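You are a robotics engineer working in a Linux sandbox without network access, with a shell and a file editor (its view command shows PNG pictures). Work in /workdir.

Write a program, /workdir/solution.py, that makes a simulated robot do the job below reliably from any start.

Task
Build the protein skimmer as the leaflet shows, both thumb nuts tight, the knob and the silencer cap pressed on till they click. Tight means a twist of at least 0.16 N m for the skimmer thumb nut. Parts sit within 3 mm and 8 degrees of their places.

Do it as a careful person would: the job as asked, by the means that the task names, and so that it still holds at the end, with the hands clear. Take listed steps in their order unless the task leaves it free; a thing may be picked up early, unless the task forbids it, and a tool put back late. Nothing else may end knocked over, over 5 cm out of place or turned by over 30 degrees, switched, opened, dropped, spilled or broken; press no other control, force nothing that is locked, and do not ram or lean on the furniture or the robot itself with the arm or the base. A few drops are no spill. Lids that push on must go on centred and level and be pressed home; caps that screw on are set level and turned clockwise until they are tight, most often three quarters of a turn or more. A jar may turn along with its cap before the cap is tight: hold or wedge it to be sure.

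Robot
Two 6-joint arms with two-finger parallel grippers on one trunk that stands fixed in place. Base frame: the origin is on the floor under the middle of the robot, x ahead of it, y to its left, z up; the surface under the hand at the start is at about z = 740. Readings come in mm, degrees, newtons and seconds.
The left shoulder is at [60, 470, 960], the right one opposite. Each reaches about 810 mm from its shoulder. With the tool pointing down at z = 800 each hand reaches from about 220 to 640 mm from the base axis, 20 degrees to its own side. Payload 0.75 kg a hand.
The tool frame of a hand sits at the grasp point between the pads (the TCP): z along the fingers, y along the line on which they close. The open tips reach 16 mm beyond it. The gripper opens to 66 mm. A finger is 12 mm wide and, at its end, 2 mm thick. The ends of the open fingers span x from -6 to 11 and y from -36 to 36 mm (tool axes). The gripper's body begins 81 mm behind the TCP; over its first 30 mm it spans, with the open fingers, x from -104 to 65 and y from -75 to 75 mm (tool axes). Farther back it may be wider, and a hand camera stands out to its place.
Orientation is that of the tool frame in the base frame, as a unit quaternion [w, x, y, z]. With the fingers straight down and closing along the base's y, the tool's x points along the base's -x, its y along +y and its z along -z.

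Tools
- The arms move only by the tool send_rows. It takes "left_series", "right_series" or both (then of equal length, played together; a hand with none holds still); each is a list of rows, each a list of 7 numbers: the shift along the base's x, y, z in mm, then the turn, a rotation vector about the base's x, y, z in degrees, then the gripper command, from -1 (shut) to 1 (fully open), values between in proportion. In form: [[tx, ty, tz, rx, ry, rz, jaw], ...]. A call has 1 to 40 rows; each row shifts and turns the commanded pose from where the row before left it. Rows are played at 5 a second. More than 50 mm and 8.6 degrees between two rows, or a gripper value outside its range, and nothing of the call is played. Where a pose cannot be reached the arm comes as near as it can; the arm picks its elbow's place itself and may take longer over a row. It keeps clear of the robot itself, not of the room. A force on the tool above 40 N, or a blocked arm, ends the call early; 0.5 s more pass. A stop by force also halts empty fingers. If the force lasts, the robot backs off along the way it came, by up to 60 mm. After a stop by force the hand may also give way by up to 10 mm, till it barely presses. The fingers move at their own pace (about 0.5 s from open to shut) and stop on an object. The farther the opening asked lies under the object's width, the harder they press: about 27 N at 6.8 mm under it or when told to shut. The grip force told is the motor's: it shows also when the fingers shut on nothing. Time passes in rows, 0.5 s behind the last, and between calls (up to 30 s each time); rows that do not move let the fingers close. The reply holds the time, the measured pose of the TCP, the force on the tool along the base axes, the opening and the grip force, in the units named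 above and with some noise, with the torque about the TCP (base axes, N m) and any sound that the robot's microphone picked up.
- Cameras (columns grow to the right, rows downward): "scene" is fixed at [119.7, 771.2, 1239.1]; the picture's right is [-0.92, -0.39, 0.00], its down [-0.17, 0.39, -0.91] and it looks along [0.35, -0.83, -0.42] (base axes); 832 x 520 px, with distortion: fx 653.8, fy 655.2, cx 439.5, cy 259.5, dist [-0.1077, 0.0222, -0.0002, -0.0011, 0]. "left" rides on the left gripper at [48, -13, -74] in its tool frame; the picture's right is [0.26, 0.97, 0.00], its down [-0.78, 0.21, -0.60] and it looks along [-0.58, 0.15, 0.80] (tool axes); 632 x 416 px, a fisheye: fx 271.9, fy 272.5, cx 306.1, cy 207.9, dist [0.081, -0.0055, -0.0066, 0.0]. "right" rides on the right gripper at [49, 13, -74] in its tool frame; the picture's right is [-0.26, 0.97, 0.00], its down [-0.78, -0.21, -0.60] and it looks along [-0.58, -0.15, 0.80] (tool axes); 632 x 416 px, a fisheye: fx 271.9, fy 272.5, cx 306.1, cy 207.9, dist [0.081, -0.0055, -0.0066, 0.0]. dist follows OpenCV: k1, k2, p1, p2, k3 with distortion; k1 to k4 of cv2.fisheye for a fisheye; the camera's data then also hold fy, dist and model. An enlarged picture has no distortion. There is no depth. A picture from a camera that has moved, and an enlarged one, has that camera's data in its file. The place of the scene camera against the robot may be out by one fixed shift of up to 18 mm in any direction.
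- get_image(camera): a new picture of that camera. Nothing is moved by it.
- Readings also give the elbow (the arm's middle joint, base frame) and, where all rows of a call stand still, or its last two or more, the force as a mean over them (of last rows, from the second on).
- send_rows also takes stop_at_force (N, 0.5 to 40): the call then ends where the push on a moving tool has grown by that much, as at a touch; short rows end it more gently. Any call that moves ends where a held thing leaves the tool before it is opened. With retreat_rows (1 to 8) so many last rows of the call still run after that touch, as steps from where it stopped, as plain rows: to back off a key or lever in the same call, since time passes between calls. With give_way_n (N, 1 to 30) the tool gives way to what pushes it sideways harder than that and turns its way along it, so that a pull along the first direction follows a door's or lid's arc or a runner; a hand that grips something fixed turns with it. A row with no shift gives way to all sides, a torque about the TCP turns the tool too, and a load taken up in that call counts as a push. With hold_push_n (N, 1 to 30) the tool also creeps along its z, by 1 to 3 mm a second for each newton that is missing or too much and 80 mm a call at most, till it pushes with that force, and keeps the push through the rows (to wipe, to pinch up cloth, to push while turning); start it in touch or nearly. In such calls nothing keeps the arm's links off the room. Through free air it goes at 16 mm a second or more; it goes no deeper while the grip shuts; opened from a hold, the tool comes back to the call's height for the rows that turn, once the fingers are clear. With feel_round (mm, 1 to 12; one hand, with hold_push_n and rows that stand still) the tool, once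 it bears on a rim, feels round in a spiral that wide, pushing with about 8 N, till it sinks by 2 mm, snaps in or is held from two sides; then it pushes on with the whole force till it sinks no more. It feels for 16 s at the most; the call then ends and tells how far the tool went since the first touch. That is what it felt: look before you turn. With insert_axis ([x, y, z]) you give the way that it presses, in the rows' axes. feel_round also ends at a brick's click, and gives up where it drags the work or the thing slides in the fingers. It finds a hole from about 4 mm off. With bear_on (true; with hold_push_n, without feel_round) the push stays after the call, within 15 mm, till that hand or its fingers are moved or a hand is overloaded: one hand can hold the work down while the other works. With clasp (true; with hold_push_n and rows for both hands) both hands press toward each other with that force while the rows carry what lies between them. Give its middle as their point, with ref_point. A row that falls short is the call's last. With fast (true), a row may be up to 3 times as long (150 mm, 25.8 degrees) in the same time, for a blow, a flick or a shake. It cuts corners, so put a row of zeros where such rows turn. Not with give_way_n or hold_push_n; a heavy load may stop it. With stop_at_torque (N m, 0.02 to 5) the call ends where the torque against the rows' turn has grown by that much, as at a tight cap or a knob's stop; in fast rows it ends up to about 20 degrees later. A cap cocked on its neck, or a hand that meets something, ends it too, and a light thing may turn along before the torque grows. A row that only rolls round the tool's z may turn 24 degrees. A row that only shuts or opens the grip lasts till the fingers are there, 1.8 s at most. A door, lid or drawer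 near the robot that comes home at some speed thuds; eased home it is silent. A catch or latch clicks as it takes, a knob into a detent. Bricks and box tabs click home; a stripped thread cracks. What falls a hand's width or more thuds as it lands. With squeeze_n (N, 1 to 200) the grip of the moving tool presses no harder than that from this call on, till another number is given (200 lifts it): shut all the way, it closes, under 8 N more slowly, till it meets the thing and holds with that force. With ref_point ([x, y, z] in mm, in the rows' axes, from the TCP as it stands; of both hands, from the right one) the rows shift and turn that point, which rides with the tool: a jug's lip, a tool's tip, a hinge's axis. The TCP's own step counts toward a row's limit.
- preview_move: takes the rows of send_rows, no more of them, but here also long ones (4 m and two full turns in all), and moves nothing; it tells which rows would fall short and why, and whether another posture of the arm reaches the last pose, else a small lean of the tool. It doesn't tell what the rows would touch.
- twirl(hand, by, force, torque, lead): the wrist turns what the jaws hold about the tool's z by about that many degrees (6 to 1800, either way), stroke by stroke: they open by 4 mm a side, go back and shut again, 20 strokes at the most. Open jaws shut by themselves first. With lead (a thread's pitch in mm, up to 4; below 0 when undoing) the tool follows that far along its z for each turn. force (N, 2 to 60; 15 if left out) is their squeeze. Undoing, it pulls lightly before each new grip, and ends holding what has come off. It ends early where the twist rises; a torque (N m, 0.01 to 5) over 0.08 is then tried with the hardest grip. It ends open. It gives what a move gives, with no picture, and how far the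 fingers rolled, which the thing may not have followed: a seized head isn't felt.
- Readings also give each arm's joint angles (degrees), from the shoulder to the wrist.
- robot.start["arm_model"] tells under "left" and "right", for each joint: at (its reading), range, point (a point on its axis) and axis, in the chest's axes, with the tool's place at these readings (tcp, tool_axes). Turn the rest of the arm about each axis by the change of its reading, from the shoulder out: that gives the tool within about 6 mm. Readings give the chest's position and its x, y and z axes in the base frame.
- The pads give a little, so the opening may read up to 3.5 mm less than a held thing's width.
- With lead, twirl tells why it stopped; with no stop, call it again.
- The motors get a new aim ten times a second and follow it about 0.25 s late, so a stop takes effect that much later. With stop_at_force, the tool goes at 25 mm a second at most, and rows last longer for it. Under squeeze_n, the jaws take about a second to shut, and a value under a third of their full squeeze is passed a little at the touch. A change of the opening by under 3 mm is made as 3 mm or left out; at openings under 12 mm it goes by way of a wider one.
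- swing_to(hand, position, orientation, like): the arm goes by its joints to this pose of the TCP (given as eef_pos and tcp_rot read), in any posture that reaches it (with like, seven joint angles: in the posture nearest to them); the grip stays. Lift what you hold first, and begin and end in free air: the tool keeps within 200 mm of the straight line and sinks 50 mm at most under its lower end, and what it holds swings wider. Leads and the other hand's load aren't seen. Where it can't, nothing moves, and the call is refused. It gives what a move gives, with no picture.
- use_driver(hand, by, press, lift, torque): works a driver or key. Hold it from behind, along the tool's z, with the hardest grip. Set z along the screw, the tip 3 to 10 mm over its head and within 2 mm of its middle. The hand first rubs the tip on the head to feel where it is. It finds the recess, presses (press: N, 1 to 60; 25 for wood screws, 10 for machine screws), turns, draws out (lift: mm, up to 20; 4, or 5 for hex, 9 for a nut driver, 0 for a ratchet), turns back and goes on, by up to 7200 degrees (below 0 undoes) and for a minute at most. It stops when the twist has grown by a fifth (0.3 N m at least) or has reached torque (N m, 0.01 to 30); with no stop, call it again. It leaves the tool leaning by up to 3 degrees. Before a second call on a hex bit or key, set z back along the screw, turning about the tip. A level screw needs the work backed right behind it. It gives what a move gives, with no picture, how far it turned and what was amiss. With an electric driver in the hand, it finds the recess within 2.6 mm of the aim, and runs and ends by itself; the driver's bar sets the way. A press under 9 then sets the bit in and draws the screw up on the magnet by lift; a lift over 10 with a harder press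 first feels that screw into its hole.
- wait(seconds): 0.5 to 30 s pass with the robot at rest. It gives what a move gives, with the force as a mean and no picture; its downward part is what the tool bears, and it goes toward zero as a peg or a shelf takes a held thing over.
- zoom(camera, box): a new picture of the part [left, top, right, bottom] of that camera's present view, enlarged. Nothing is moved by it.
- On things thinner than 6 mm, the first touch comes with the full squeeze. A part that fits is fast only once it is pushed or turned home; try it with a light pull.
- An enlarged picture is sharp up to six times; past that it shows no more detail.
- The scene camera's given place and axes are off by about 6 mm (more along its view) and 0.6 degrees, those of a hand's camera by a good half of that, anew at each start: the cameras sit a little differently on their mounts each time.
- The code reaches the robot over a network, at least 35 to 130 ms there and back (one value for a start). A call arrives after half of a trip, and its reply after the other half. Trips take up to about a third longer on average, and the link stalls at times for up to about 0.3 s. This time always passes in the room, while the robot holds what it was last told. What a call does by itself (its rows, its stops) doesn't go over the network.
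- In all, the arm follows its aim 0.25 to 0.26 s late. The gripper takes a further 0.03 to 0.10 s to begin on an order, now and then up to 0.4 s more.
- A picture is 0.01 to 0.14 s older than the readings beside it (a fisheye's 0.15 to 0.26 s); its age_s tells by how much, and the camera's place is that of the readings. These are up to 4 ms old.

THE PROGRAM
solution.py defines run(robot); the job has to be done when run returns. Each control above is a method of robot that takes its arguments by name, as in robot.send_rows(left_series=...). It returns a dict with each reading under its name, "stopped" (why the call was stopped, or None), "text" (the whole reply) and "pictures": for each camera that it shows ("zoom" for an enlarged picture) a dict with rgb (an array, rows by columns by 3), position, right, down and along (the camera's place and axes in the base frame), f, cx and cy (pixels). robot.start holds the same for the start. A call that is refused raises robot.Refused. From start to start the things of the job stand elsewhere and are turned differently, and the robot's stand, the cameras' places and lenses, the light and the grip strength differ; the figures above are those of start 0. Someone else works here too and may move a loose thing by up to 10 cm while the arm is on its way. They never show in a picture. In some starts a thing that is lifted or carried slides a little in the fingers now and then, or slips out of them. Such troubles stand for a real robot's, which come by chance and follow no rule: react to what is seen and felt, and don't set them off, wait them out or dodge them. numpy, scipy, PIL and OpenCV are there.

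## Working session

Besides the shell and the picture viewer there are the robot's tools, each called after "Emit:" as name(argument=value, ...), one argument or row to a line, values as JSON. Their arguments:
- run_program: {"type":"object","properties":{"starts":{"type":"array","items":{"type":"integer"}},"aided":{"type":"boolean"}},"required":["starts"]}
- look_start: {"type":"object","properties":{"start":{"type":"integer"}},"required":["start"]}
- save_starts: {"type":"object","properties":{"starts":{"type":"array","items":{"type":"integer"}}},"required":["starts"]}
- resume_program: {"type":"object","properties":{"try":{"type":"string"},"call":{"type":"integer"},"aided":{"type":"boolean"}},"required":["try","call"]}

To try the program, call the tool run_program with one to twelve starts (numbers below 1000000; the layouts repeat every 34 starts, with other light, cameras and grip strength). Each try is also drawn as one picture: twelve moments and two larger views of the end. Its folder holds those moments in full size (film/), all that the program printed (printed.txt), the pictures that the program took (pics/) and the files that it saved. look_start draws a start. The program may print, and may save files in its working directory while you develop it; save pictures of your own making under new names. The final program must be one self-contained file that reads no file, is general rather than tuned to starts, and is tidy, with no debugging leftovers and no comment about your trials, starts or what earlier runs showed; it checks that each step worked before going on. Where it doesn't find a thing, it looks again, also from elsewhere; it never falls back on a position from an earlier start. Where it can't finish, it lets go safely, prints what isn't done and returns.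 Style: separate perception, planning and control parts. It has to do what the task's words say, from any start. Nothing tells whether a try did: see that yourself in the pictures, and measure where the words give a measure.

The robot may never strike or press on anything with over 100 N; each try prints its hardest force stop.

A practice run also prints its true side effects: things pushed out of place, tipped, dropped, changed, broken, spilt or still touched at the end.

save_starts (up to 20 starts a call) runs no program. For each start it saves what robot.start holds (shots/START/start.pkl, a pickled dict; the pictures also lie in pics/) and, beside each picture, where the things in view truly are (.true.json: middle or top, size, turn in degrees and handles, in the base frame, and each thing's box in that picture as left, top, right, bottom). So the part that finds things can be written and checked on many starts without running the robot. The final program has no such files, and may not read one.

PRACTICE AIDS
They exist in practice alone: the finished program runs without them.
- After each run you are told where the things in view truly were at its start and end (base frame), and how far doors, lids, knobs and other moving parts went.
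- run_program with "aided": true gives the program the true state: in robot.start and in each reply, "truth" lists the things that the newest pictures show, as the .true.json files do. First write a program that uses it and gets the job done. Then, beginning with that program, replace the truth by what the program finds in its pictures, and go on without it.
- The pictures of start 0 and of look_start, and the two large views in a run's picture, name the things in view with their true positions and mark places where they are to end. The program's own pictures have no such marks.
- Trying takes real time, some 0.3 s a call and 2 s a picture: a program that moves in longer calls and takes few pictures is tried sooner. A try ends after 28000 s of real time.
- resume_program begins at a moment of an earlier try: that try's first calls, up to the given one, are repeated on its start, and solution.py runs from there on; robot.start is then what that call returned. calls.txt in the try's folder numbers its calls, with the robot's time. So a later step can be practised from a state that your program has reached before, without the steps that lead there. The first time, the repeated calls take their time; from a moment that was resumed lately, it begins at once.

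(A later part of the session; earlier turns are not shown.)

```bash
cd /workdir; cat src/a_geom.py src/b_shape.py
```

```text
import itertools
import math

import cv2
import numpy as np
from scipy.spatial import ConvexHull

# ======================================================================
# Geometry and kinematics
# ======================================================================

EX, EY, EZ = np.eye(3)
DEG = math.pi / 180


def unit(v):
    v = np.asarray(v, float)
    return v / np.maximum(np.linalg.norm(v, axis=-1, keepdims=True), 1e-12)


def norm(v):
    return float(np.linalg.norm(v))


def rot(vector):
    """Rotation matrix of a rotation vector in radians."""
    return cv2.Rodrigues(np.asarray(vector, float).reshape(3, 1))[0]


def rotvec(matrix):
    skew = np.array([matrix[2, 1] - matrix[1, 2], matrix[0, 2] - matrix[2, 0], matrix[1, 0] - matrix[0, 1]]) / 2
    sine, cosine = norm(skew), (np.trace(matrix) - 1) / 2
    if cosine < -0.9:
        return cv2.Rodrigues(np.ascontiguousarray(matrix))[0].ravel()
    return skew if sine < 1e-9 else skew * (math.atan2(sine, cosine) / sine)


def rot_y(a):
    c, s = math.cos(a), math.sin(a)
    return np.array([[c, 0, s], [0, 1, 0], [-s, 0, c]])


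def rot_z(a):
    c, s = math.cos(a), math.sin(a)
    return np.array([[c, -s, 0], [s, c, 0], [0, 0, 1]])


def pose(position=(0, 0, 0), rotation=None):
    T = np.eye(4)
    T[:3, 3] = position
    if rotation is not None:
        T[:3, :3] = rotation
    return T


def inv(T):
    return pose(-T[:3, :3].T @ T[:3, 3], T[:3, :3].T)


def apply(T, points):
    return np.asarray(points, float) @ T[:3, :3].T + T[:3, 3]


def shifted(T, by):
    return pose(T[:3, 3] + by, T[:3, :3])


def nudged(T, twist):
    """The pose shifted by twist[:3] and turned about its own origin by twist[3:], in the outer axes."""
    return pose(T[:3, 3] + twist[:3], rot(twist[3:]) @ T[:3, :3])


def twist_between(A, B):
    return np.concatenate([B[:3, 3] - A[:3, 3], rotvec(B[:3, :3] @ A[:3, :3].T)])


def turn_onto(a, b):
    """The least rotation that takes direction a to direction b."""
    axis = np.cross(a, b)
    return rot(unit(axis) * math.atan2(norm(axis), np.dot(a, b)))


def angle_between(a, b):
    return math.atan2(norm(np.cross(a, b)), np.dot(a, b))


def wrap(angle):
    return (angle + math.pi) % (2 * math.pi) - math.pi


def yaw_of(T):
    return math.atan2(T[1, 0], T[0, 0])


def from_quaternion(q):
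    q = unit(q)
    return rot(unit(q[1:]) * 2 * math.atan2(norm(q[1:]), q[0]))


def to_quaternion(R):
    v = rotvec(R)
    return [math.cos(norm(v) / 2), *(unit(v) * math.sin(norm(v) / 2))]


class Kinematics:
    """One arm: waist, shoulder, elbow, forearm roll, wrist pitch and wrist roll, in radians."""

    UPPER = np.array([59.55, 0.0, 300.0])
    FOREARM = 300.0
    HAND = 199.75
    LOW = np.radians([-172, -101, 13, -172, -102, -172])
    HIGH = np.radians([172, 68, 175, 172, 123, 172])

    def __init__(self, side, shoulder):
        self.shoulder = np.asarray(shoulder, float)
        mirror = -1.0 if side == "left" else 1.0
        self.signs = np.array([mirror, 1, 1, mirror, 1, mirror])

    def from_reading(self, degrees):
        return np.radians(np.delete(degrees, 2)) * self.signs

    def chain(self, q):
        """Points on the joints' axes, the axes, and the tool's pose."""
        R1 = rot_z(q[0])
        elbow = self.shoulder + R1 @ rot_y(q[1]) @ self.UPPER
        R3 = R1 @ rot_y(q[1] + q[2])
        wrist = elbow + R3[:, 2] * self.FOREARM
        R4 = R3 @ rot_z(q[3])
        R6 = R4 @ rot_y(q[4]) @ rot_z(q[5])
        points = np.array([self.shoulder, self.shoulder, elbow, wrist, wrist, wrist])
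        axes = np.array([EZ, R1[:, 1], R1[:, 1], R3[:, 2], R4[:, 1], R6[:, 2]])
        return points, axes, pose(wrist + R6[:, 2] * self.HAND, R6)

    def forward(self, q):
        return self.chain(q)[2]

    def jacobian(self, q):
        points, axes, T = self.chain(q)
        return np.vstack([np.cross(axes, T[:3, 3] - points).T, axes.T])

    def inverse(self, T, limits=True):
        """Joint angles with the elbow up and the forearm rolled least, or None."""
        w = T[:3, 3] - T[:3, 2] * self.HAND - self.shoulder
        out, span, upper = math.hypot(w[0], w[1]), norm(w), norm(self.UPPER)
        cosine = (span ** 2 - upper ** 2 - self.FOREARM ** 2) / (2 * upper * self.FOREARM)
        if abs(cosine) >= 1:
            return None
        bend, crank = math.acos(cosine), math.atan2(self.UPPER[0], self.UPPER[2])
        q0 = math.atan2(w[1], w[0])
        q1 = math.atan2(out, w[2]) - math.atan2(self.FOREARM * math.sin(bend), upper + self.FOREARM * cosine) - crank
        q2 = bend + crank
        W = (rot_z(q0) @ rot_y(q1 + q2)).T @ T[:3, :3]
        side = 1.0 if W[0, 2] >= 0 else -1.0
        q = np.array([q0, q1, q2, math.atan2(side * W[1, 2], side * W[0, 2]),
                      side * math.acos(min(1.0, max(-1.0, W[2, 2]))), math.atan2(side * W[2, 1], -side * W[2, 0])])
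        if limits and (np.any(q < self.LOW) or np.any(q > self.HIGH)):
            return None
        return q


# ======================================================================
# Shapes: solids that can be ray-cast and outlined
# ======================================================================

ANY, TABLE, WHITE, RED, BLUE, YELLOW, BLACK, WOOD, GLASS, STEEL, FINGER = range(11)


class Lathe:
    """A solid of revolution about a vertical axis; the (r, z) profile runs with the solid on its left."""

    def __init__(self, material, profile, at=(0, 0), outlined=True):
        self.material, self.outlined = material, outlined
        self.at = np.array([at[0], at[1], 0.0])
        self.a = np.array(profile, float)
        self.b = np.roll(self.a, -1, axis=0)
        step = unit(self.b - self.a)
        self.normals = np.c_[step[:, 1], -step[:, 0]]
        self.real = self.a[:, 0] + self.b[:, 0] > 0
        self.radius = self.a[:, 0].max()
        self.low = self.at + [-self.radius, -self.radius, self.a[:, 1].min()]
        self.high = self.at + [self.radius, self.radius, self.a[:, 1].max()]

    def cast(self, eye, rays):
        """Distance to the first hit along each ray, and the face that is hit."""
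        eye = eye - self.at
        faces = np.flatnonzero(self.real)
        a, span, (nr, nz) = self.a[faces], (self.b - self.a)[faces], self.normals[faces].T
        flat = (rays[:, :2] ** 2).sum(1)[:, None]
        mixed, rise = (rays[:, :2] @ eye[:2])[:, None], rays[:, 2:]
        offset = nr * a[:, 0] + nz * (a[:, 1] - eye[2])
        A = nr ** 2 * flat - (nz * rise) ** 2 + 1e-15
        B = nr ** 2 * mixed + offset * nz * rise
        C = nr ** 2 * (eye[:2] @ eye[:2]) - offset ** 2
        disc = np.where(nr == 0, 0, B * B - A * C)
        root = np.sqrt(np.maximum(disc, 0))
        best = np.full(A.shape, np.inf)
        for t in ((-B - root) / A, (-B + root) / A):
            dr = np.sqrt(np.maximum(flat * t * t + 2 * mixed * t + eye[:2] @ eye[:2], 0)) - a[:, 0]
            dz = eye[2] + t * rise - a[:, 1]
            along = (dr * span[:, 0] + dz * span[:, 1]) / (span ** 2).sum(1)
            hit = (disc >= 0) & (t > 0) & (along >= 0) & (along <= 1) & (np.abs(dr * nr + dz * nz) < 1e-2)
            best = np.where(hit & (t < best), t, best)
        return best.min(1), faces[best.argmin(1)]

    def outline(self, eye, spacing):
        """Points on corners and silhouettes, their tangents and the faces on their two sides."""
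        eye = eye - self.at
        pieces = []
        for i, (a, b, n) in enumerate(zip(self.a, self.b, self.normals)):
            if a[0] > 0:
                count = int(np.clip(2 * math.pi * a[0] / spacing, 8, 240))
                turn = np.arange(count) * (2 * math.pi / count)
                c, s, level = np.cos(turn), np.sin(turn), np.zeros(count)
                pieces.append((np.c_[a[0] * c, a[0] * s, level + a[1]], np.c_[-s, c, level], (i - 1) % len(self.a), i))
            if self.real[i] and abs(n[0]) > 0.05:
                cosine = (a[0] - n[1] * (eye[2] - a[1]) / n[0]) / max(norm(eye[:2]), 1e-6)
                for side in ((1, -1) if abs(cosine) < 0.98 else ()):
                    turn = math.atan2(eye[1], eye[0]) + side * math.acos(cosine)
                    ends = [np.array([r * math.cos(turn), r * math.sin(turn), z]) for r, z in (a, b)]
                    pieces.append((*dotted(*ends, spacing), i, i))
        return [(points + self.at, *rest) for points, *rest in pieces]

    def distance(self, points):
        """Distance of points from the solid, below zero inside it."""
        p = np.c_[np.hypot(*(points[:, :2] - self.at[:2]).T), points[:, 2]][:, None]
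        a, b = self.a[self.real], self.b[self.real]
        along = np.clip(((p - a) * (b - a)).sum(2) / ((b - a) ** 2).sum(1), 0, 1)
        gap = np.linalg.norm(p - a - along[..., None] * (b - a), axis=2).min(1)
        crossing = (a[:, 1] > p[..., 1]) != (b[:, 1] > p[..., 1])
        at_r = a[:, 0] + (p[..., 1] - a[:, 1]) * (b[:, 0] - a[:, 0]) / (b[:, 1] - a[:, 1] + 1e-12)
        return np.where((crossing & (at_r > p[..., 0])).sum(1) % 2 == 1, -gap, gap)


class Block:
    """The convex hull of some corners."""

    def __init__(self, material, corners, outlined=True):
        self.material, self.outlined = material, outlined
        self.corners = corners = np.array(corners, float)
        self.low, self.high = corners.min(0), corners.max(0)
        planes = {}
        for plane in ConvexHull(corners).equations:
            planes.setdefault(tuple(np.flatnonzero(np.abs(corners @ plane[:3] + plane[3]) < 0.03)), plane)
        members = sorted(planes)
        self.planes = np.array([planes[m] for m in members])
        self.edges = [(*corners[sorted(set(a) & set(b))], i, j) for (i, a), (j, b)
                      in itertools.combinations(enumerate(members), 2) if len(set(a) & set(b)) == 2]

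    def cast(self, eye, rays):
        rate = rays @ self.planes[:, :3].T + 1e-15
        t = -(self.planes[:, :3] @ eye + self.planes[:, 3]) / rate
        entering = np.where(rate < 0, t, -np.inf)
        enter, leave = entering.max(1), np.where(rate > 0, t, np.inf).min(1)
        return np.where((enter < leave) & (enter > 0), enter, np.inf), entering.argmax(1)

    def outline(self, eye, spacing):
        return [(*dotted(a, b, spacing), i, j) for a, b, i, j in self.edges]

    def distance(self, points):
        return (points @ self.planes[:, :3].T + self.planes[:, 3]).max(1)


def dotted(a, b, spacing):
    count = int(min(round(norm(b - a) / spacing), 200))
    return a + (np.arange(count)[:, None] + 0.5) / max(count, 1) * (b - a), np.tile(unit(b - a), (count, 1))


def box(material, xs, ys, zs, outlined=True):
    return Block(material, list(itertools.product(xs, ys, zs)), outlined)


def rod(material, radius, bottom, top, at=(0, 0), outlined=True):
    return Lathe(material, [(0, bottom), (radius, bottom), (radius, top), (0, top)], at, outlined)


def bounds(solids):
    """The eight corners of the box round some solids."""
    low, high = np.min([s.low for s in solids], 0), np.max([s.high for s in solids], 0)
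    return np.array(list(itertools.product(*zip(low, high))))


def cast_rays(placed, rays):
    """First opaque hits of rays from the origin among (solids, pose) pairs: distance, material, solid and face."""
    depth = np.full(len(rays), np.inf)
    material, owner, face = (np.full(len(rays), v) for v in (ANY, -1, -1))
    for number, (solids, T) in enumerate(placed):
        eye, local = inv(T)[:3, 3], rays @ T[:3, :3]
        per_unit = 1 / (local + 1e-15)
        for k, solid in enumerate(solids):
            if solid.material == GLASS:
                continue
            t0, t1 = (solid.low - eye) * per_unit, (solid.high - eye) * per_unit
            enter, leave = np.minimum(t0, t1).max(1), np.maximum(t0, t1).min(1)
            near = np.flatnonzero((enter <= leave) & (leave > 0) & (enter < depth))
            if len(near):
                t, f = solid.cast(eye, local[near])
                first = t < depth[near]
                near = near[first]
                depth[near], material[near], owner[near], face[near] = t[first], solid.material, number * 100 + k, f[first]
    return depth, material, owner, face
```

```bash
cd /workdir; cat src/d_edges.py; cat tools/lib.py tools/mk.sh
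```

```text
# ======================================================================
# Perception: pictures, colours and the fit of an outline to a picture
# ======================================================================

def ramp(value, zero, one):
    return np.clip((value - zero) / (one - zero), 0, 1)


class Picture:
    """An undistorted picture with its colours balanced on the table top, at any coarseness."""

    TABLE_COLOUR = np.array([0.88, 1.0, 0.82], np.float32)
    CONTRAST = np.array([[0.33, 0.34, 0.33], [-1.4, 2.8, -1.4], [1.2, 0.0, -1.2]], np.float32)

    def __init__(self, data, usual_table=None):
        self.rgb = data["rgb"]
        self.f, self.centre = data["f"], np.array([data["cx"], data["cy"]])
        self.size = np.array(self.rgb.shape[1::-1])
        self.table = self.table_colour(usual_table)
        self.balanced = (self.rgb * (self.TABLE_COLOUR / self.table)).astype(np.float32)
        self.levels = {}

    def table_colour(self, usual):
        small = cv2.resize(self.rgb, None, fx=0.125, fy=0.125, interpolation=cv2.INTER_AREA).reshape(-1, 3) + 1.0
        r, g, b = np.log(small).T
        green = (np.abs(g - (r + b) / 2 - 0.18) < 0.09) & (np.abs(r - b - 0.05) < 0.3) & (small[:, 1] > 50)
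        self.table_share = green.mean()
        if self.table_share > 0.12 or (usual is None and green.any()):
            return np.percentile(small[green], 60, axis=0)
        return self.TABLE_COLOUR * 150 if usual is None else usual

    def level(self, scale):
        """The picture shrunk by a factor, and how much each pixel looks like each material."""
        if scale not in self.levels:
            image = self.balanced
            if scale > 1:
                image = cv2.resize(image, None, fx=1 / scale, fy=1 / scale, interpolation=cv2.INTER_AREA)
            image = cv2.GaussianBlur(image, (0, 0), 0.7)
            self.levels[scale] = image
        return self.levels[scale]

    def project(self, points):
        return points[..., :2] / np.maximum(points[..., 2:], 1e-3) * self.f + self.centre

    def rays(self, pixels):
        return unit(np.c_[(pixels - self.centre) / self.f, np.ones(len(pixels))])

    def contains(self, pixels, margin=0):
        return np.all((pixels > margin) & (pixels < self.size - 1 - margin), axis=-1)


def likeness(colours):
    """How much balanced colours look like each material, from 0 to 1, along a new last axis."""
    r, g, b = np.moveaxis(np.log(colours + 0.03), -1, 0)
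    green, warm, light = g - (r + b) / 2, r - b, colours.max(-1)
    grey = ramp(np.abs(warm), 0.42, 0.28) * ramp(r - g, 0.25, 0.15)
    like = np.zeros(colours.shape[:-1] + (FINGER + 1,), np.float32)
    like[..., TABLE] = ramp(green, 0.06, 0.11) * grey * ramp(light, 0.15, 0.3)
    like[..., WHITE] = ramp(green, 0.12, 0.07) * grey * ramp(light, 0.35, 0.5)
    like[..., RED] = ramp(r - g, 0.25, 0.45) * ramp(green, -0.04, -0.12)
    like[..., BLUE] = ramp(warm, -0.3, -0.55)
    like[..., YELLOW] = ramp(g - b, 0.55, 0.8) * ramp(green, 0.1, 0.2)
    like[..., BLACK] = like[..., FINGER] = ramp(light, 0.6, 0.38) * ramp(np.abs(warm), 0.7, 0.45)
    like[..., WOOD] = ramp(warm, 0.25, 0.38) * ramp(np.abs(green - 0.04), 0.14, 0.08) * ramp(light, 0.25, 0.4)
    return like


KNOWN_COLOUR = np.isin(np.arange(FINGER + 1), (TABLE, WHITE, RED, BLUE, YELLOW, BLACK, WOOD, FINGER))


class Outline:
    """The edge points that a shape shows in a picture, with the materials expected on their two sides."""

    def __init__(self, picture, solids, T, others, scale=1.0, most=450):
        eye = inv(T)[:3, 3]
        rows = []
        for k, solid in enumerate(solids):
            if solid.outlined:
                reach = max(norm(eye - np.clip(eye, solid.low, solid.high)), 40.0)
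                for points, tangents, f0, f1 in solid.outline(eye, max(5, 2.5 * scale) * reach / picture.f):
                    rows.append(np.c_[points, tangents, np.tile([k, f0, f1, solid.material], (len(points), 1))])
        rows = np.vstack(rows)
        seen = apply(T, rows[:, :3])
        rows = rows[(seen[:, 2] > 5) & picture.contains(picture.project(seen), 3 * scale)]
        rows = rows[spread(len(rows), 4 * most)]
        seen = apply(T, rows[:, :3])
        pixels = picture.project(seen)
        along = unit(picture.project(seen + 0.01 * rows[:, 3:6] @ T[:3, :3].T) - pixels)
        normals = np.c_[-along[:, 1], along[:, 0]]
        offsets = np.array([-0.3, 0.3, -2.0 * scale, 2.0 * scale])
        rays = picture.rays((pixels + offsets[:, None, None] * normals).reshape(-1, 2))
        depth, material, owner, face = (a.reshape(4, -1) for a in cast_rays([(solids, T), *others], rays))
        own = (owner[:2] == rows[:, 6]) & ((face[:2] == rows[:, 7]) | (face[:2] == rows[:, 8]))
        glass = rows[:, 9] == GLASS
        visible = np.where(glass, (depth[:2] > np.linalg.norm(seen, axis=1) - 1.5).all(0),
                           own.any(0) & ((owner[0] != owner[1]) | (face[0] != face[1])))
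        clean = (material[0] == material[2]) & (material[1] == material[3])
        contour = (material[2] != material[3]) & KNOWN_COLOUR[material[2:]].any(0) & ~glass
        contour &= ~np.isin(material[2:], (BLACK, FINGER)).all(0)
        keep = np.flatnonzero(visible & clean)
        keep = keep[spread(len(keep), most)]
        self.points, self.normals = rows[keep, :3], normals[keep]
        self.sides, self.contour, self.glass = material[2:, keep], contour[keep], glass[keep]
        self.solid, self.faces = rows[keep, 6].astype(int), rows[keep, 7:9].astype(int)
        self.weights = np.where(self.contour, 1.0, np.where(self.glass, 0.7, 0.35))

    def __len__(self):
        return len(self.points)

    def jacobian(self, picture, T):
        """Pixels that each point moves along its normal for a twist of the shape, in the camera's axes."""
        seen = apply(T, self.points)
        n = self.normals * picture.f / seen[:, 2:]
        pull = np.c_[n, -(n * seen[:, :2]).sum(1) / seen[:, 2]]
        return np.c_[pull, np.cross(seen - T[:3, 3], pull)]

    def strength(self, step):
        """From 0 to 1, how clear an edge a step in colour is; one row for each point."""
        soft = np.where(self.glass, 0.035, 0.07)[:, None]
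        return step ** 2 / (step ** 2 + soft ** 2)

    def agreement(self, first_before, first_after, second_before, second_after):
        """From 0 to 1, how well the change of material across an edge is the expected one."""
        change = np.maximum(first_before - first_after, second_after - second_before)
        both = (first_before - first_after + second_after - second_before) / 2
        agree = np.where(KNOWN_COLOUR[self.sides].all(0)[:, None], (change + both) / 2, change)
        return np.where(self.contour[:, None], np.clip(0.15 + 1.1 * agree, 0, 1), 1)


def spread(count, most):
    """At most so many indices, evenly spread."""
    return np.arange(count) if count <= most else (np.arange(most) * (count / most)).astype(int)


def colour_step(before, after):
    return np.linalg.norm((after - before) @ Picture.CONTRAST.T, axis=-1)


class Fit:
    """A shape's pose in a camera's axes as one picture shows it."""

    def __init__(self, picture, solids, guess, spread_of_guess, others):
        self.picture, self.solids, self.others = picture, solids, others
        self.guess, self.T = guess, guess
        self.covariance = spread_of_guess + np.diag([0.02] * 3 + [1e-6] * 3)
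        self.prior = np.linalg.inv(self.covariance)
        self.quality, self.count = 0.0, 0
        self.information, self.pull = np.zeros((6, 6)), np.zeros(6)

    def outline(self, T, scale, most=450):
        """The outline at a pose; what is not fixed to the camera shifts along with the shape."""
        moved = T @ inv(self.guess)
        others = [(solids, P if fixed else moved @ P) for solids, P, fixed in self.others]
        return Outline(self.picture, self.solids, T, others, scale, most)

    def candidates(self, budget=6000, most=4):
        """The best poses on a grid over what is uncertain, and the coarseness at which they were sought."""
        outline = self.outline(self.guess, 1.0, 160)
        if len(outline) < 8:
            return [], 1.0
        root = np.linalg.cholesky(self.covariance)
        _, moves, ways = np.linalg.svd(outline.jacobian(self.picture, self.guess) @ root, full_matrices=False)
        moves = np.maximum(moves / math.sqrt(len(outline)), 1e-6)
        for scale in SCALES:
            counts = np.floor(3.2 * moves / (1.3 * scale) + 0.3)
            if np.prod(2 * counts + 1) <= 2 * budget:
                break
        axes = [np.arange(-n, n + 1) * 1.3 * scale / m for n, m in zip(counts, moves)]
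        grid = np.stack(np.meshgrid(*axes), -1).reshape(-1, 6)
        grid = grid[np.linalg.norm(grid, axis=1) < 3.6]
        twists = grid @ ways @ root.T
        scores = self.score(outline, twists, scale) - 0.004 * (grid ** 2).sum(1)
        best = []
        floor = 0.75 * scores.max()
        while len(best) < most and scores.max() > floor:
            k = scores.argmax()
            best.append(nudged(self.guess, twists[k]))
            scores[np.linalg.norm((grid - grid[k]) * moves, axis=1) < 2.8 * scale] = -np.inf
        return best, scale

    def score(self, outline, twists, scale):
        seen = apply(self.guess, outline.points)
        levers = np.cross(np.eye(3)[None], (seen - self.guess[:3, 3])[:, None])
        motion = np.concatenate([np.tile(np.eye(3), (len(seen), 1, 1)), levers], axis=1).astype(np.float32)
        pixels = self.picture.project(seen[:, None].astype(np.float32) + twists.astype(np.float32) @ motion)
        return edge_score(self.picture, outline, pixels, outline.normals[:, None], scale)

    def edges(self, outline, T, scale, reach):
        """Along each normal: where the picture has edges, and how well each suits the point."""
        centre = (self.picture.project(apply(T, outline.points)) + 0.5) / scale - 0.5
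        steps = np.arange(-reach - 3, reach + 4)
        line = centre[:, None] + steps[None, :, None] * outline.normals[:, None]
        sideways = outline.normals[:, None, ::-1] * [1, -1]
        image = self.picture.level(scale)
        colours = sum(cv2.remap(image, (line + k * sideways).astype(np.float32), None, cv2.INTER_LINEAR,
                                borderMode=cv2.BORDER_REPLICATE) for k in (-1.5, 0, 1.5)) / 3
        step = colour_step(colours[:, :-2], colours[:, 2:])
        left, middle, right = step[:, 1:-3], step[:, 2:-2], step[:, 3:-1]
        like, row = likeness(colours), np.arange(len(outline))
        first, second = like[row, :, outline.sides[0]], like[row, :, outline.sides[1]]
        suits = outline.strength(middle / (colours[:, 3:-3].mean(-1) + 0.15))
        suits = suits * outline.agreement(first[:, :-6], first[:, 6:], second[:, :-6], second[:, 6:])
        suits = suits * ((middle >= left) & (middle > right)) * (middle / (middle.max(1, keepdims=True) + 1e-9)) ** 0.25
        where = steps[3:-3] + np.clip(0.5 * (right - left) / np.maximum(2 * middle - left - right, 1e-9), -0.5, 0.5)
        return where * scale, suits

    def refine(self, T, scale, outline):
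        """Pulls the outline onto the edges near it; gives the pose and the share of the outline that found one."""
        where, suits = self.edges(outline, T, scale, 5)
        J = outline.jacobian(self.picture, T)
        per_mm = np.linalg.norm(J[:, :3], axis=1)
        variance = (0.35 * scale) ** 2 + (0.08 * per_mm) ** 2
        tolerance = np.maximum(0.9 * scale, 0.22 * per_mm)
        offset, twist, row = twist_between(self.guess, T), np.zeros(6), np.arange(len(outline))
        for width in (3.0, 2.2, 1.6, 1.2, 1.0, 1.0):
            miss = (where - (J @ twist)[:, None]) / (width * tolerance[:, None])
            belief = suits * np.exp(-0.5 * miss ** 2)
            pick = belief.argmax(1)
            found = belief[row, pick] * outline.weights
            weights = found / variance * min(1.0, 30 / max(found.sum(), 1e-6))
            information, pull = J.T @ (weights[:, None] * J), J.T @ (weights * where[row, pick])
            twist = np.linalg.solve(information + self.prior, pull - self.prior @ offset)
        self.information, self.pull = information, pull + information @ offset
        self.matches = (outline, T, where[row, pick], found)
        return nudged(T, twist), found.sum() / outline.weights.sum()

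    def run(self):
        starts, scale = self.candidates()
        scales = [s for s in SCALES if s <= scale][::-2]
        scales = [scale] * 2 + scales[1:] + [1.0] * (1 + (scales[-1] > 1))
        for k, scale in enumerate(scales):
            ranked = []
            for T in starts:
                outline = self.outline(T, scale, 450 if scale == 1 else 250)
                if len(outline) >= 8:
                    ranked.append(self.refine(self.refine(T, scale, outline)[0], scale, outline) + (len(outline),))
                elif scale > 1:
                    ranked.append((T, 0.0, 0))
            ranked.sort(key=lambda entry: -entry[1])
            if not ranked:
                self.quality, self.count = 0.0, 0
                return self
            self.T, self.quality, self.count = ranked[0]
            starts = [T for T, quality, _ in ranked[:max(1, min(3 - k, len(scales) - k - 1))] if quality >= 0.8 * self.quality]
        return self


SCALES = (1.0, 1.4, 2.0, 2.8, 4.0, 5.6, 8.0, 11.0, 16.0, 22.0)


def edge_score(picture, outline, pixels, normals, scale):
    """How well an outline suits the picture at each of many placings; pixels is points by placings by 2."""
    image = picture.level(scale)
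    height, width = image.shape[:2]
    colours = image.reshape(-1, 3)
    index = []
    for side in (-1.3, 1.3):
        at = (pixels + 0.5) / scale + side * normals
        index.append(np.clip(at[..., 1], 0, height - 1).astype(int) * width + np.clip(at[..., 0], 0, width - 1).astype(int))
    used, place = np.zeros(len(colours), bool), np.zeros(len(colours), int)
    used[index[0]] = used[index[1]] = True
    place[used] = np.arange(used.sum())
    colours, before, after = colours[used], place[index[0]], place[index[1]]
    like, light = likeness(colours), colours.mean(1)
    first, second = outline.sides[0][:, None], outline.sides[1][:, None]
    suits = outline.strength(colour_step(colours[before], colours[after]) / ((light[before] + light[after]) / 2 + 0.15))
    suits *= outline.agreement(like[before, first], like[after, first], like[before, second], like[after, second])
    return outline.weights @ suits / outline.weights.sum()
import sys,glob,os
sys.path.insert(0,'/workdir/tools')
for _f in sorted(glob.glob('/workdir/src/*.py'))+['/workdir/exp/common.py']:
    exec(compile(open(_f).read(),_f,'exec'))
from plot import panel,grid
def load(run): return pickle.load(open(f'/workdir/runs/{run}/log.pkl','rb'))
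def draw(pic,solids,T,others=(),im=None,text=None,up=1):
    if im is None: im=cv2.resize(np.ascontiguousarray(pic.rgb[...,::-1]),None,fx=up,fy=up,interpolation=cv2.INTER_CUBIC)
    o=Outline(pic,solids,T,list(others),1.0,1500)
    for p,c in zip(pic.project(apply(T,o.points)),o.contour):
        cv2.circle(im,tuple(int(v) for v in np.round(((p+.5)*up-.5)*16)),14,(255,0,255) if c else (0,255,255),-1,16,4)
    if text: cv2.putText(im,text,(5,22),0,.7,(0,255,0),2)
    return im
def sheet(ims,cols,size=None,out='/tmp/m.png'):
    w=size or max(i.shape[1] for i in ims)
    ims=[cv2.resize(i,(w,int(i.shape[0]*w/i.shape[1])),interpolation=cv2.INTER_AREA) for i in ims]
    h=max(i.shape[0] for i in ims)
    grid([np.pad(i,((0,h-i.shape[0]),(0,0),(0,0))) for i in ims],cols,out)
cd /workdir; cat src/a_geom.py exp/common.py "$@" > solution.py
```

```bash
cd /workdir; cat exp/common.py tools/params0.py tools/mont.py tools/plot.py
```

```text
import pickle, time
np.set_printoptions(precision=2, suppress=True, linewidth=200)
class Rec:
    def __init__(s, robot):
        s.r=robot; s.start=robot.start; s.Refused=robot.Refused; s.log=[]; s.n=0; s.tag=None
        s.log.append(dict(n=0,call='start',kw={},rep={k:v for k,v in robot.start.items() if k!='pictures'},tag=None))
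    def __getattr__(s,name):
        f=getattr(s.r,name)
        def g(**kw):
            s.n+=1
            r=f(**kw)
            rep={k:v for k,v in r.items() if k!='pictures'}
            rep['pictures']=r.get('pictures',{})
            s.log.append(dict(n=s.n,call=name,kw=kw,rep=rep,tag=s.tag)); return r
        return g
    def save(s): pickle.dump(s.log,open('log.pkl','wb'))
def readq(kin,r,side):
    q=kin.from_reading(r[side+'_joint angles']); q0=q.copy()
    T=pose(r[side+'_eef_pos'],from_quaternion(r[side+'_tcp_rot']))
    w=np.array([1/.07]*3+[1/.0007]*3)
    A=np.vstack([kin.jacobian(q)*w[:,None],np.eye(6)/(0.035*DEG)])
    b=np.concatenate([twist_between(kin.forward(q),T)*w,np.zeros(6)])
    return q+np.linalg.lstsq(A,b,rcond=None)[0]
def tool(p,az,lean,roll=0):
    return pose(p,rot_z(az*DEG)@rot_y(math.pi-lean*DEG)@rot_z(roll*DEG))
class SArm:
    def __init__(s,robot,side):
        s.r=robot; s.side=side; s.kin=Kinematics(side,[60,470 if side=='left' else -470,960]); s.jaw=1
        s.take(robot.start); s.cmd=s.T.copy()
    def take(s,r):
        s.rep=r; s.T=pose(r[s.side+'_eef_pos'],from_quaternion(r[s.side+'_tcp_rot'])); s.q=readq(s.kin,r,s.side)
        if hasattr(s,'cmd'): s.r.log[-1]['cmd']=s.cmd.copy(); s.r.log[-1]['side']=s.side
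        if r['stopped']: print('STOP',s.r.n,r['stopped'])
    def radial(s,p,lean,roll=0,daz=0):
        d=np.array(p)-s.kin.shoulder
        return tool(p,math.atan2(d[1],d[0])/DEG+daz,lean,roll)
    def swing(s,T):
        r=s.r.swing_to(hand=s.side,position=T[:3,3].tolist(),orientation=[float(x) for x in to_quaternion(T[:3,:3])]); s.cmd=T.copy(); s.take(r)
    def play(s,Ts,**k):
        rows=[]
        for T in Ts:
            t=twist_between(s.cmd,T); rows.append([*map(float,t[:3]),*map(float,t[3:]/DEG),float(s.jaw)]); s.cmd=T.copy()
        r=s.r.send_rows(**{s.side+'_series':rows},**k); s.take(r); return r
    def line(s,T,step=40,**k):
        t=twist_between(s.cmd,T); n=max(1,int(math.ceil(max(norm(t[:3])/step,norm(t[3:])/DEG/8))))
        return s.play([nudged(s.cmd,t*(i+1)/n) for i in range(n)],**k)
    def joint(s,qs,**k):
        return s.play([s.kin.forward(q) for q in qs],**k)
def run(robot):
    rec=Rec(robot)
    try: main(rec)
    finally: rec.save()
def fish(pic,d):
    r=math.hypot(d[0],d[1]); th=math.atan2(r,d[2]); k=pic['dist']; td=th*(1+k[0]*th**2+k[1]*th**4+k[2]*th**6)
    return np.array([pic['cx']+pic['f']*td*d[0]/r,pic['cy']+pic['fy']*td*d[1]/r])
def campose(p):
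    U,_,V=np.linalg.svd(np.array([p['right'],p['down'],p['along']]).T); return pose(p['position'],U@V)
def zoom_at(r,cam,P,rad,arm=None):
    pic=r.start['pictures'][cam]; C=campose(pic)
    if arm is not None:
        C=arm.T@inv(pose(r.start[cam+'_eef_pos'],from_quaternion(r.start[cam+'_tcp_rot'])))@C
    d=apply(inv(C),P); h,w=pic['rgb'].shape[:2]
    if arm is None:
        x=d[:2]/d[2]; c=np.array([pic['cx'],pic['cy']])+pic['f']*x*(1+pic['dist'][0]*(x@x))
    else: c=fish(pic,d)
    s=rad/norm(d)*pic['f']
    box=[max(0,c[0]-s),max(0,c[1]-s),min(w,c[0]+s),min(h,c[1]+s)]
    try: return r.zoom(camera=cam,box=[int(b) for b in box])
    except r.Refused as e: print('refused',box,e)
def truth(r):
    d={}
    for t in r['truth']:
        n=t['name']
        while n in d: n+='2'
        d[n]=t
    return d
def jmove(A,T):
    q0=A.kin.inverse(A.cmd,False); q1=A.kin.inverse(T,False)
    for n in range(1,41):
        Ts=[A.cmd]+[A.kin.forward(q0+(q1-q0)*(i+1)/n) for i in range(n)]
        tw=np.array([twist_between(a,b) for a,b in zip(Ts,Ts[1:])])
        if np.linalg.norm(tw[:,:3],axis=1).max()<45 and np.linalg.norm(tw[:,3:],axis=1).max()<8.3*DEG: break
    A.play(Ts[1:])
def grav(kin,q):
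    pts,ax,T=kin.chain(q); sh,el,wr=pts[0],pts[2],pts[3]
    M=[(sh+(el-sh)*.7,.79,1),(el+(wr-el)*.5,.74,2),(wr+T[:3,2]*100-T[:3,0]*5,.8,5)]
    return np.array([sum(np.dot(np.cross(p-pts[j],[0,0,-9.81*m]),ax[j])/1000 for p,m,l in M if l>=j) for j in range(6)])
from lib import *
BP=dict(X=90,Y=60,H=10,px=66,py=-10,pr=6,ph=126,sr=3,sh=144,cy=-10,co=25,ci=21,ch=20,bx=-46,by=36,bo=10,bi=5.5,bh=25,rx=46,ry=36,ro=13,ri=8.5,rh=25,bc=3,rc=3,e=1.2,cc=.8)
def base_shape(p):
    g=type('P',(),p)
    S=[Block(WHITE,[(sx*(g.X-d),sy*(g.Y-d),z) for sx in(1,-1) for sy in (1,-1) for d,z in ((g.e,0),(0,g.e),(0,g.H-g.e),(g.e,g.H))])]
    for s in (-1,1):
        S+=[rod(WHITE,g.pr,g.H,g.ph,(s*g.px,g.py)),Lathe(STEEL,[(0,g.ph),(g.sr,g.ph),(g.sr,g.sh-1),(g.sr-1,g.sh),(0,g.sh)],(s*g.px,g.py))]
    S.append(Lathe(WHITE,[(g.ci,g.H),(g.co,g.H),(g.co,g.ch-g.cc),(g.co-g.cc,g.ch),(g.ci+g.cc,g.ch),(g.ci,g.ch-g.cc)],(0,g.cy)))
    S.append(Lathe(BLUE,[(g.bi,g.H),(g.bo,g.H),(g.bo,g.bh),(g.bi+g.bc,g.bh),(g.bi,g.bh-g.bc)],(g.bx,g.by)))
    S.append(Lathe(RED,[(g.ri,g.H),(g.ro,g.H),(g.ro,g.rh),(g.ri+g.rc,g.rh),(g.ri,g.rh-g.rc)],(g.rx,g.ry)))
    return S
TAB=[box(TABLE,(-600,600),(-600,600),(-20,0))]
def carry(T,cov):
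    "covariance of a twist about the outer origin, as a twist about T's origin"
    A=np.eye(6); A[:3,3:]=np.cross(np.eye(3),T[:3,3]).T; return A@cov@A.T
from scipy.spatial import cKDTree
def all_points(pic,solids,T,ref=None):
    eye=inv(T)[:3,3]; out=[]
    for k,s in enumerate(solids):
        if s.outlined:
            r=(ref or solids)[k]; reach=max(norm(eye-np.clip(eye,r.low,r.high)),40.)
            for pts,tg,f0,f1 in s.outline(eye,5*reach/pic.f): out.append(np.c_[pts,np.tile([k*1e3,f0*1e3,f1*1e3],(len(pts),1))])
    return np.vstack(out)
def bundle(make,P,free,views,iters=3,sig=3.,cov=None,verbose=True):
    "views: [pic,T,others]"
    P=dict(P); P0=dict(P)
    for it in range(iters):
        H=np.eye(len(free))/sig**2; g=np.array([P0[k]-P[k] for k in free])/sig**2; Q=[]
        for v in views:
            pic,T,others=v[:3]; mk=(lambda p:make(p,*v[3:]))
            S=mk(P)
            f=Fit(pic,S,T,np.diag([.5]*3+[.01]*3)**2 if cov is None else cov,others(T)).run()
            if f.quality<.15: continue
            v[1]=f.T; Q.append(f.quality)
            o,T,res,w=f.matches; J=o.jacobian(pic,T); key=np.c_[o.points,o.solid*1e3,o.faces*1e3]; K=[]
            for k in free:
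                A=all_points(pic,mk({**P,k:P[k]+1e-4}),T,S); d,i=cKDTree(A).query(key)
                K.append(np.where(d<2e-3,(((A[i,:3]-o.points)@T[:3,:3].T)*J[:,:3]).sum(1)/1e-4,0))
            K=np.array(K).T; w=w/(.35**2+(.08*np.linalg.norm(J[:,:3],axis=1))**2)/5
            Hp=np.linalg.inv(J.T@(w[:,None]*J)+np.diag([1/400]*3+[1/.003]*3)); B=K.T@(w[:,None]*J)
            H+=K.T@(w[:,None]*K)-B@Hp@B.T; g+=K.T@(w*res)-B@Hp@(J.T@(w*res))
        d=np.linalg.solve(H,g); sd=np.sqrt(np.diag(np.linalg.inv(H)))
        for k,x in zip(free,d): P[k]+=x
    if verbose: print('q %.2f'%np.mean(Q),len(Q),' '.join('%s=%.2f%s'%(k,P[k],'(%.1f)'%s if s>.15 else '') for k,s in zip(free,sd)),'last',np.abs(d).max().round(2))
    return P
import sys
from PIL import Image, ImageDraw
# usage: mont.py out cols scale files...
out,cols,sc=sys.argv[1],int(sys.argv[2]),float(sys.argv[3]); fs=sys.argv[4:]
ims=[Image.open(f).convert('RGB') for f in fs]
ims=[i.resize((int(i.width*sc),int(i.height*sc)),Image.LANCZOS) for i in ims]
w=max(i.width for i in ims);h=max(i.height for i in ims)
rows=(len(ims)+cols-1)//cols
W=Image.new('RGB',(w*cols,h*rows))
d=ImageDraw.Draw(W)
for k,(i,f) in enumerate(zip(ims,fs)):
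    W.paste(i,((k%cols)*w,(k//cols)*h)); d.text(((k%cols)*w+3,(k//cols)*h+3),f.split('/')[-1][:-4],fill=(255,255,0))
W.save(out)
import numpy as np, cv2
COL=[(200,0,0),(0,130,0),(0,0,220),(0,140,200),(160,0,160),(100,100,0),(0,0,0),(120,120,120)]
def panel(series,title='',w=420,h=280,line=True):
    im=np.full((h,w,3),255,np.uint8)
    X=np.concatenate([np.asarray(s[0],float) for s in series]);Y=np.concatenate([np.asarray(s[1],float) for s in series])
    x0,x1,y0,y1=X.min(),X.max()+1e-9,Y.min(),Y.max()+1e-9
    f=lambda x,y:(int(45+(x-x0)/(x1-x0)*(w-55)),int(h-22-(y-y0)/(y1-y0)*(h-42)))
    def ticks(a,b):
        s=10**np.floor(np.log10((b-a)/3)); s*= 5 if (b-a)/s>20 else 2 if (b-a)/s>8 else 1
        return np.arange(np.ceil(a/s),np.floor(b/s)+1)*s
    for t in ticks(x0,x1): cv2.line(im,f(t,y0),f(t,y1),(225,225,225)); cv2.putText(im,'%g'%t,(f(t,y0)[0]-10,h-6),0,.38,(0,0,0))
    for t in ticks(y0,y1): cv2.line(im,f(x0,t),f(x1,t),(225,225,225)); cv2.putText(im,'%g'%round(t,6),(2,f(x0,t)[1]+4),0,.38,(0,0,0))
    for k,s in enumerate(series):
        P=[f(x,y) for x,y in zip(s[0],s[1])]
        for p in P: cv2.circle(im,p,2,COL[k%8],-1)
        if line: cv2.polylines(im,[np.array(P)],False,COL[k%8],1,16)
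    cv2.putText(im,title,(50,13),0,.45,(0,0,0)); return im
def grid(ps,cols,out='/tmp/p.png'):
    while len(ps)%cols: ps=ps+[np.full_like(ps[0],255)]
    cv2.imwrite(out,np.vstack([np.hstack(ps[i:i+cols]) for i in range(0,len(ps),cols)]))
```

```bash
cd /workdir; ls runs/002_start3/pics | head -80; cat exp/e2.py exp/e3.py; cat shots/3/*scene*.true.json shots/3/pics/*scene*.true.json 2>/dev/null | head -c 3500
```

```text
000_left.json
000_left.png
000_right.json
000_right.png
000_scene.json
000_scene.png
001_zoom.json
001_zoom.png
002_zoom.json
002_zoom.png
003_zoom.json
003_zoom.png
004_zoom.json
004_zoom.png
005_zoom.json
005_zoom.png
006_zoom.json
006_zoom.png
007_zoom.json
007_zoom.png
008_zoom.json
008_zoom.png
009_zoom.json
009_zoom.png
010_zoom.json
010_zoom.png
011_zoom.json
011_zoom.png
012_zoom.json
012_zoom.png
def main(r):
    tr=truth(r.start); B=np.array(tr['skimmer base']['centre']); B[2]=790
    arms={s:SArm(r,s) for s in ('left','right')}
    rng=np.random.default_rng(int(B[0]))
    for s,A in arms.items(): A.swing(A.radial([300,400 if s=='left' else -400,1050],0))
    for s,A in arms.items():
        n=0
        pic=r.start['pictures'][s]; M=inv(pose(r.start[s+'_eef_pos'],from_quaternion(r.start[s+'_tcp_rot'])))@campose(pic)
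        while n<36:
            p=B+rng.uniform([-250,-300,150],[150,300,290])
            T=A.radial(p,rng.uniform(-25,55),rng.normal()*50,rng.normal()*30)
            q=A.kin.inverse(T)
            if q is None or p[0]>560 or p[0]<230 or q[4]<15*DEG or abs(q[3])>70*DEG or abs(q[5])>120*DEG: continue
            d=unit(apply(inv(T@M),B))
            if abs(d[0])>.35 or not -.5<d[1]<-.15: continue
            r.tag='pose'; jmove(A,T); A.take(r.wait(seconds=.5)); zoom_at(r,s,B,135,A); n+=1
        jmove(A,A.radial([300,400 if s=='left' else -400,1050],0))
        r.tag='fingers'
        for j in (1,0,-1):
            A.jaw=j; A.play([A.cmd]); A.take(r.wait(seconds=.5)); r.zoom(camera=s,box=[130,80,480,330])
        A.jaw=1; A.play([A.cmd])
    r.tag='parts'
    for n,t in tr.items(): zoom_at(r,'scene',t['centre'],max(t['size'])*.55+8)
def main(r):
    tr=truth(r.start); t=tr['skimmer base']; B=pose([*t['centre'][:2],740],rot_z(t['yaw']*DEG))
    L,R=SArm(r,'left'),SArm(r,'right'); off=np.radians([0.21,0.51,-0.49,2.16,2.60,-3.34])
    R.swing(R.radial([300,-400,1050],0))
    def true(T,n=2,line=False,**k):
        q=L.kin.inverse(T,False)-off; qc=q-np.radians([0,.9,.5,0,.1,0])
        (L.line(L.kin.forward(qc),**k) if line else jmove(L,L.kin.forward(qc)))
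        for i in range(n): qc=qc+(q-L.q); L.joint([qc])
    L.swing(L.radial([400,300,1000],0))
    r.tag='grip'
    for az,jaw in ((-65,1),(-65,-1),(-20,1),(25,1),(115,1),(-155,1)):
        L.jaw=jaw; true(tool([400,260,860],az,0)); zoom_at(r,'scene',[400,260,950],150); zoom_at(r,'scene',[400,260,890],65)
    L.jaw=1; true(L.radial([350,250,1000],30),0)
    r.tag='view'
    for n,t in tr.items():
        if t['centre'][1]>50:
            p=np.array(t['centre']); p[2]=t['foot_top_z'][1]+45
            true(L.radial([p[0],p[1],960],35),0); 
            if n not in('skimmer thumb nut',): true(L.radial(p,35),0,True)
            L.take(r.wait(seconds=.5)); zoom_at(r,'left',t['centre'],max(t['size'])*.6+5,L); true(L.radial([p[0],p[1],960],35),0,True)
    for box in ([250,-60,350,40],[250,0,350,20]):
        try: z=r.zoom(camera='left',box=box); print({k:v for k,v in z['pictures']['zoom'].items() if k in('f','cx','cy')},[t['name'] for t in z['truth']][-3:])
        except r.Refused as e: print('refused',e)
    r.tag='pull'
    p=apply(B,[66,-10,100]); T=L.radial(p,50)
    true(shifted(T,[0,0,110]),0); true(T,2,True); L.jaw=-1; L.play([L.cmd]*3); print(L.rep['left_grip_width'],L.rep['left_gripper_force'])
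    for i in range(4):
        L.line(shifted(L.cmd,[-8,0,0]),step=4,stop_at_force=25); print(L.T[:3,3],L.rep['left_force'],L.rep['left_grip_width'],truth(r.get_image(camera='scene'))['skimmer base'])
        if L.rep['stopped']: print(L.rep['text']); break
    else:
        L.line(shifted(L.cmd,[-35,0,0]),step=4,stop_at_force=25)
    L.jaw=1; L.play([L.cmd]*3); L.line(shifted(L.cmd,[0,0,110]))
{"time_s": 0.0, "things": [{"name": "skimmer base", "centre": [405.0, 3.0, 812.0], "size": [180.0, 120.0, 144.0], "yaw": -170.0, "tilt": 0, "foot_top_z": [740.0, 884.0], "box": [393, 211, 542, 341]}, {"name": "large seal", "centre": [278.0, 281.0, 759.0], "size": [58.0, 58.0, 5.0], "yaw": -80.0, "tilt": 0, "foot_top_z": [757.0, 762.0], "box": [473, 402, 541, 440]}, {"name": "skimmer pump", "centre": [330.0, -129.0, 768.0], "size": [40.0, 40.0, 56.0], "yaw": -18.0, "tilt": 0, "foot_top_z": [740.0, 796.0], "box": [535, 259, 564, 301]}, {"name": "bubble plate", "centre": [416.0, 174.0, 746.0], "size": [47.0, 47.0, 12.0], "yaw": 84.0, "tilt": 0, "foot_top_z": [740.0, 752.0], "box": [389, 351, 432, 378]}, {"name": "body tube", "centre": [558.0, 72.0, 795.0], "size": [58.0, 58.0, 110.0], "yaw": 22.0, "tilt": 0, "foot_top_z": [740.0, 850.0], "box": [316, 234, 365, 330]}, {"name": "cone plate", "centre": [585.0, 306.0, 765.0], "size": [160.0, 98.0, 50.0], "yaw": 169.0, "tilt": 0, "foot_top_z": [740.0, 790.0], "box": [116, 343, 297, 436]}, {"name": "outlet pipe", "centre": [556.0, -178.0, 823.0], "size": [16.0, 16.0, 150.0], "yaw": -96.0, "tilt": 0, "foot_top_z": [748.0, 898.0], "box": [413, 175, 424, 250]}, {"name": "air pipe", "centre": [550.0, -228.0, 820.0], "size": [10.0, 10.0, 145.0], "yaw": -96.0, "tilt": 0, "foot_top_z": [748.0, 893.0], "box": [430, 175, 437, 243]}, {"name": "air silencer",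 "centre": [461.0, -208.0, 758.0], "size": [37.0, 37.0, 36.0], "yaw": 146.0, "tilt": 0, "foot_top_z": [740.0, 776.0], "box": [469, 250, 492, 275]}, {"name": "silencer foam", "centre": [487.0, -105.0, 756.0], "size": [22.0, 22.0, 32.0], "yaw": 20.0, "tilt": 0, "foot_top_z": [740.0, 772.0], "box": [435, 268, 450, 289]}, {"name": "neck tube", "centre": [632.0, -297.0, 772.0], "size": [28.0, 28.0, 64.0], "yaw": -82.0, "tilt": 0, "foot_top_z": [740.0, 804.0], "box": [398, 215, 414, 250]}, {"name": "small seal", "centre": [292.0, 203.0, 759.0], "size": [38.0, 38.0, 5.0], "yaw": -80.0, "tilt": 0, "foot_top_z": [757.0, 762.0], "box": [495, 371, 534, 392]}, {"name": "collection cup", "centre": [392.0, -288.0, 770.0], "size": [58.0, 58.0, 60.0], "yaw": -70.0, "tilt": 0, "foot_top_z": [740.0, 800.0], "box": [516, 228, 552, 270]}, {"name": "cup lid", "centre": [301.0, -297.0, 753.0], "size": [60.0, 60.0, 26.0], "yaw": -97.0, "tilt": 0, "foot_top_z": [740.0, 766.0], "box": [570, 254, 606, 274]}, {"name": "skimmer thumb nut", "centre": [474.0, 114.0, 748.0], "size": [25.0, 24.0, 17.0], "yaw": 1.0, "tilt": 0, "foot_top_z": [740.0, 757.0], "box": [376, 325, 397, 344]}, {"name": "skimmer thumb nut", "centre": [408.0, -137.0, 748.0], "size": [25.0, 24.0, 17.0], "yaw": -145.0, "tilt": 0, "foot_top_z": [740.0, 757.0], "box": [490, 277, 508, 291]}]}
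```

View /workdir/start0/pics/000_scene.png

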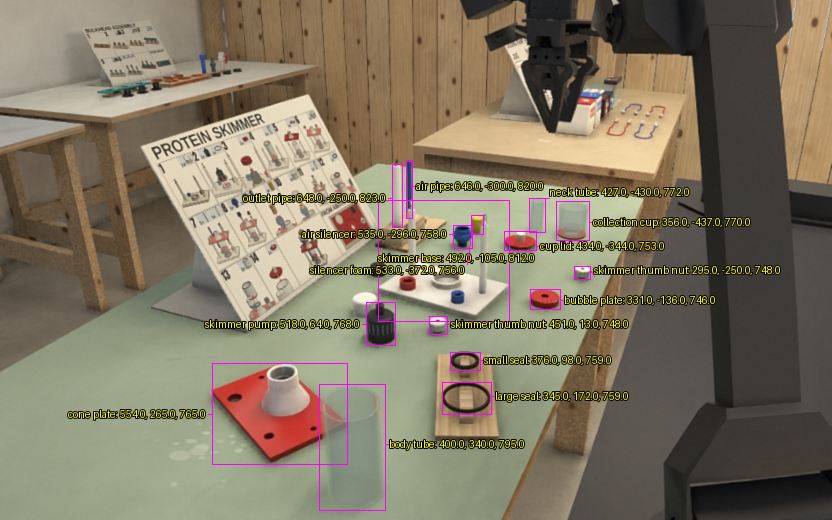

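```bash
cd /workdir; python3 tools/mont.py /tmp/m.png 3 0.6 runs/002_start3/pics/0{01,02,03,04,05,06,07,08,09,10,11,12}_zoom.png
```

```text
(no output)
```

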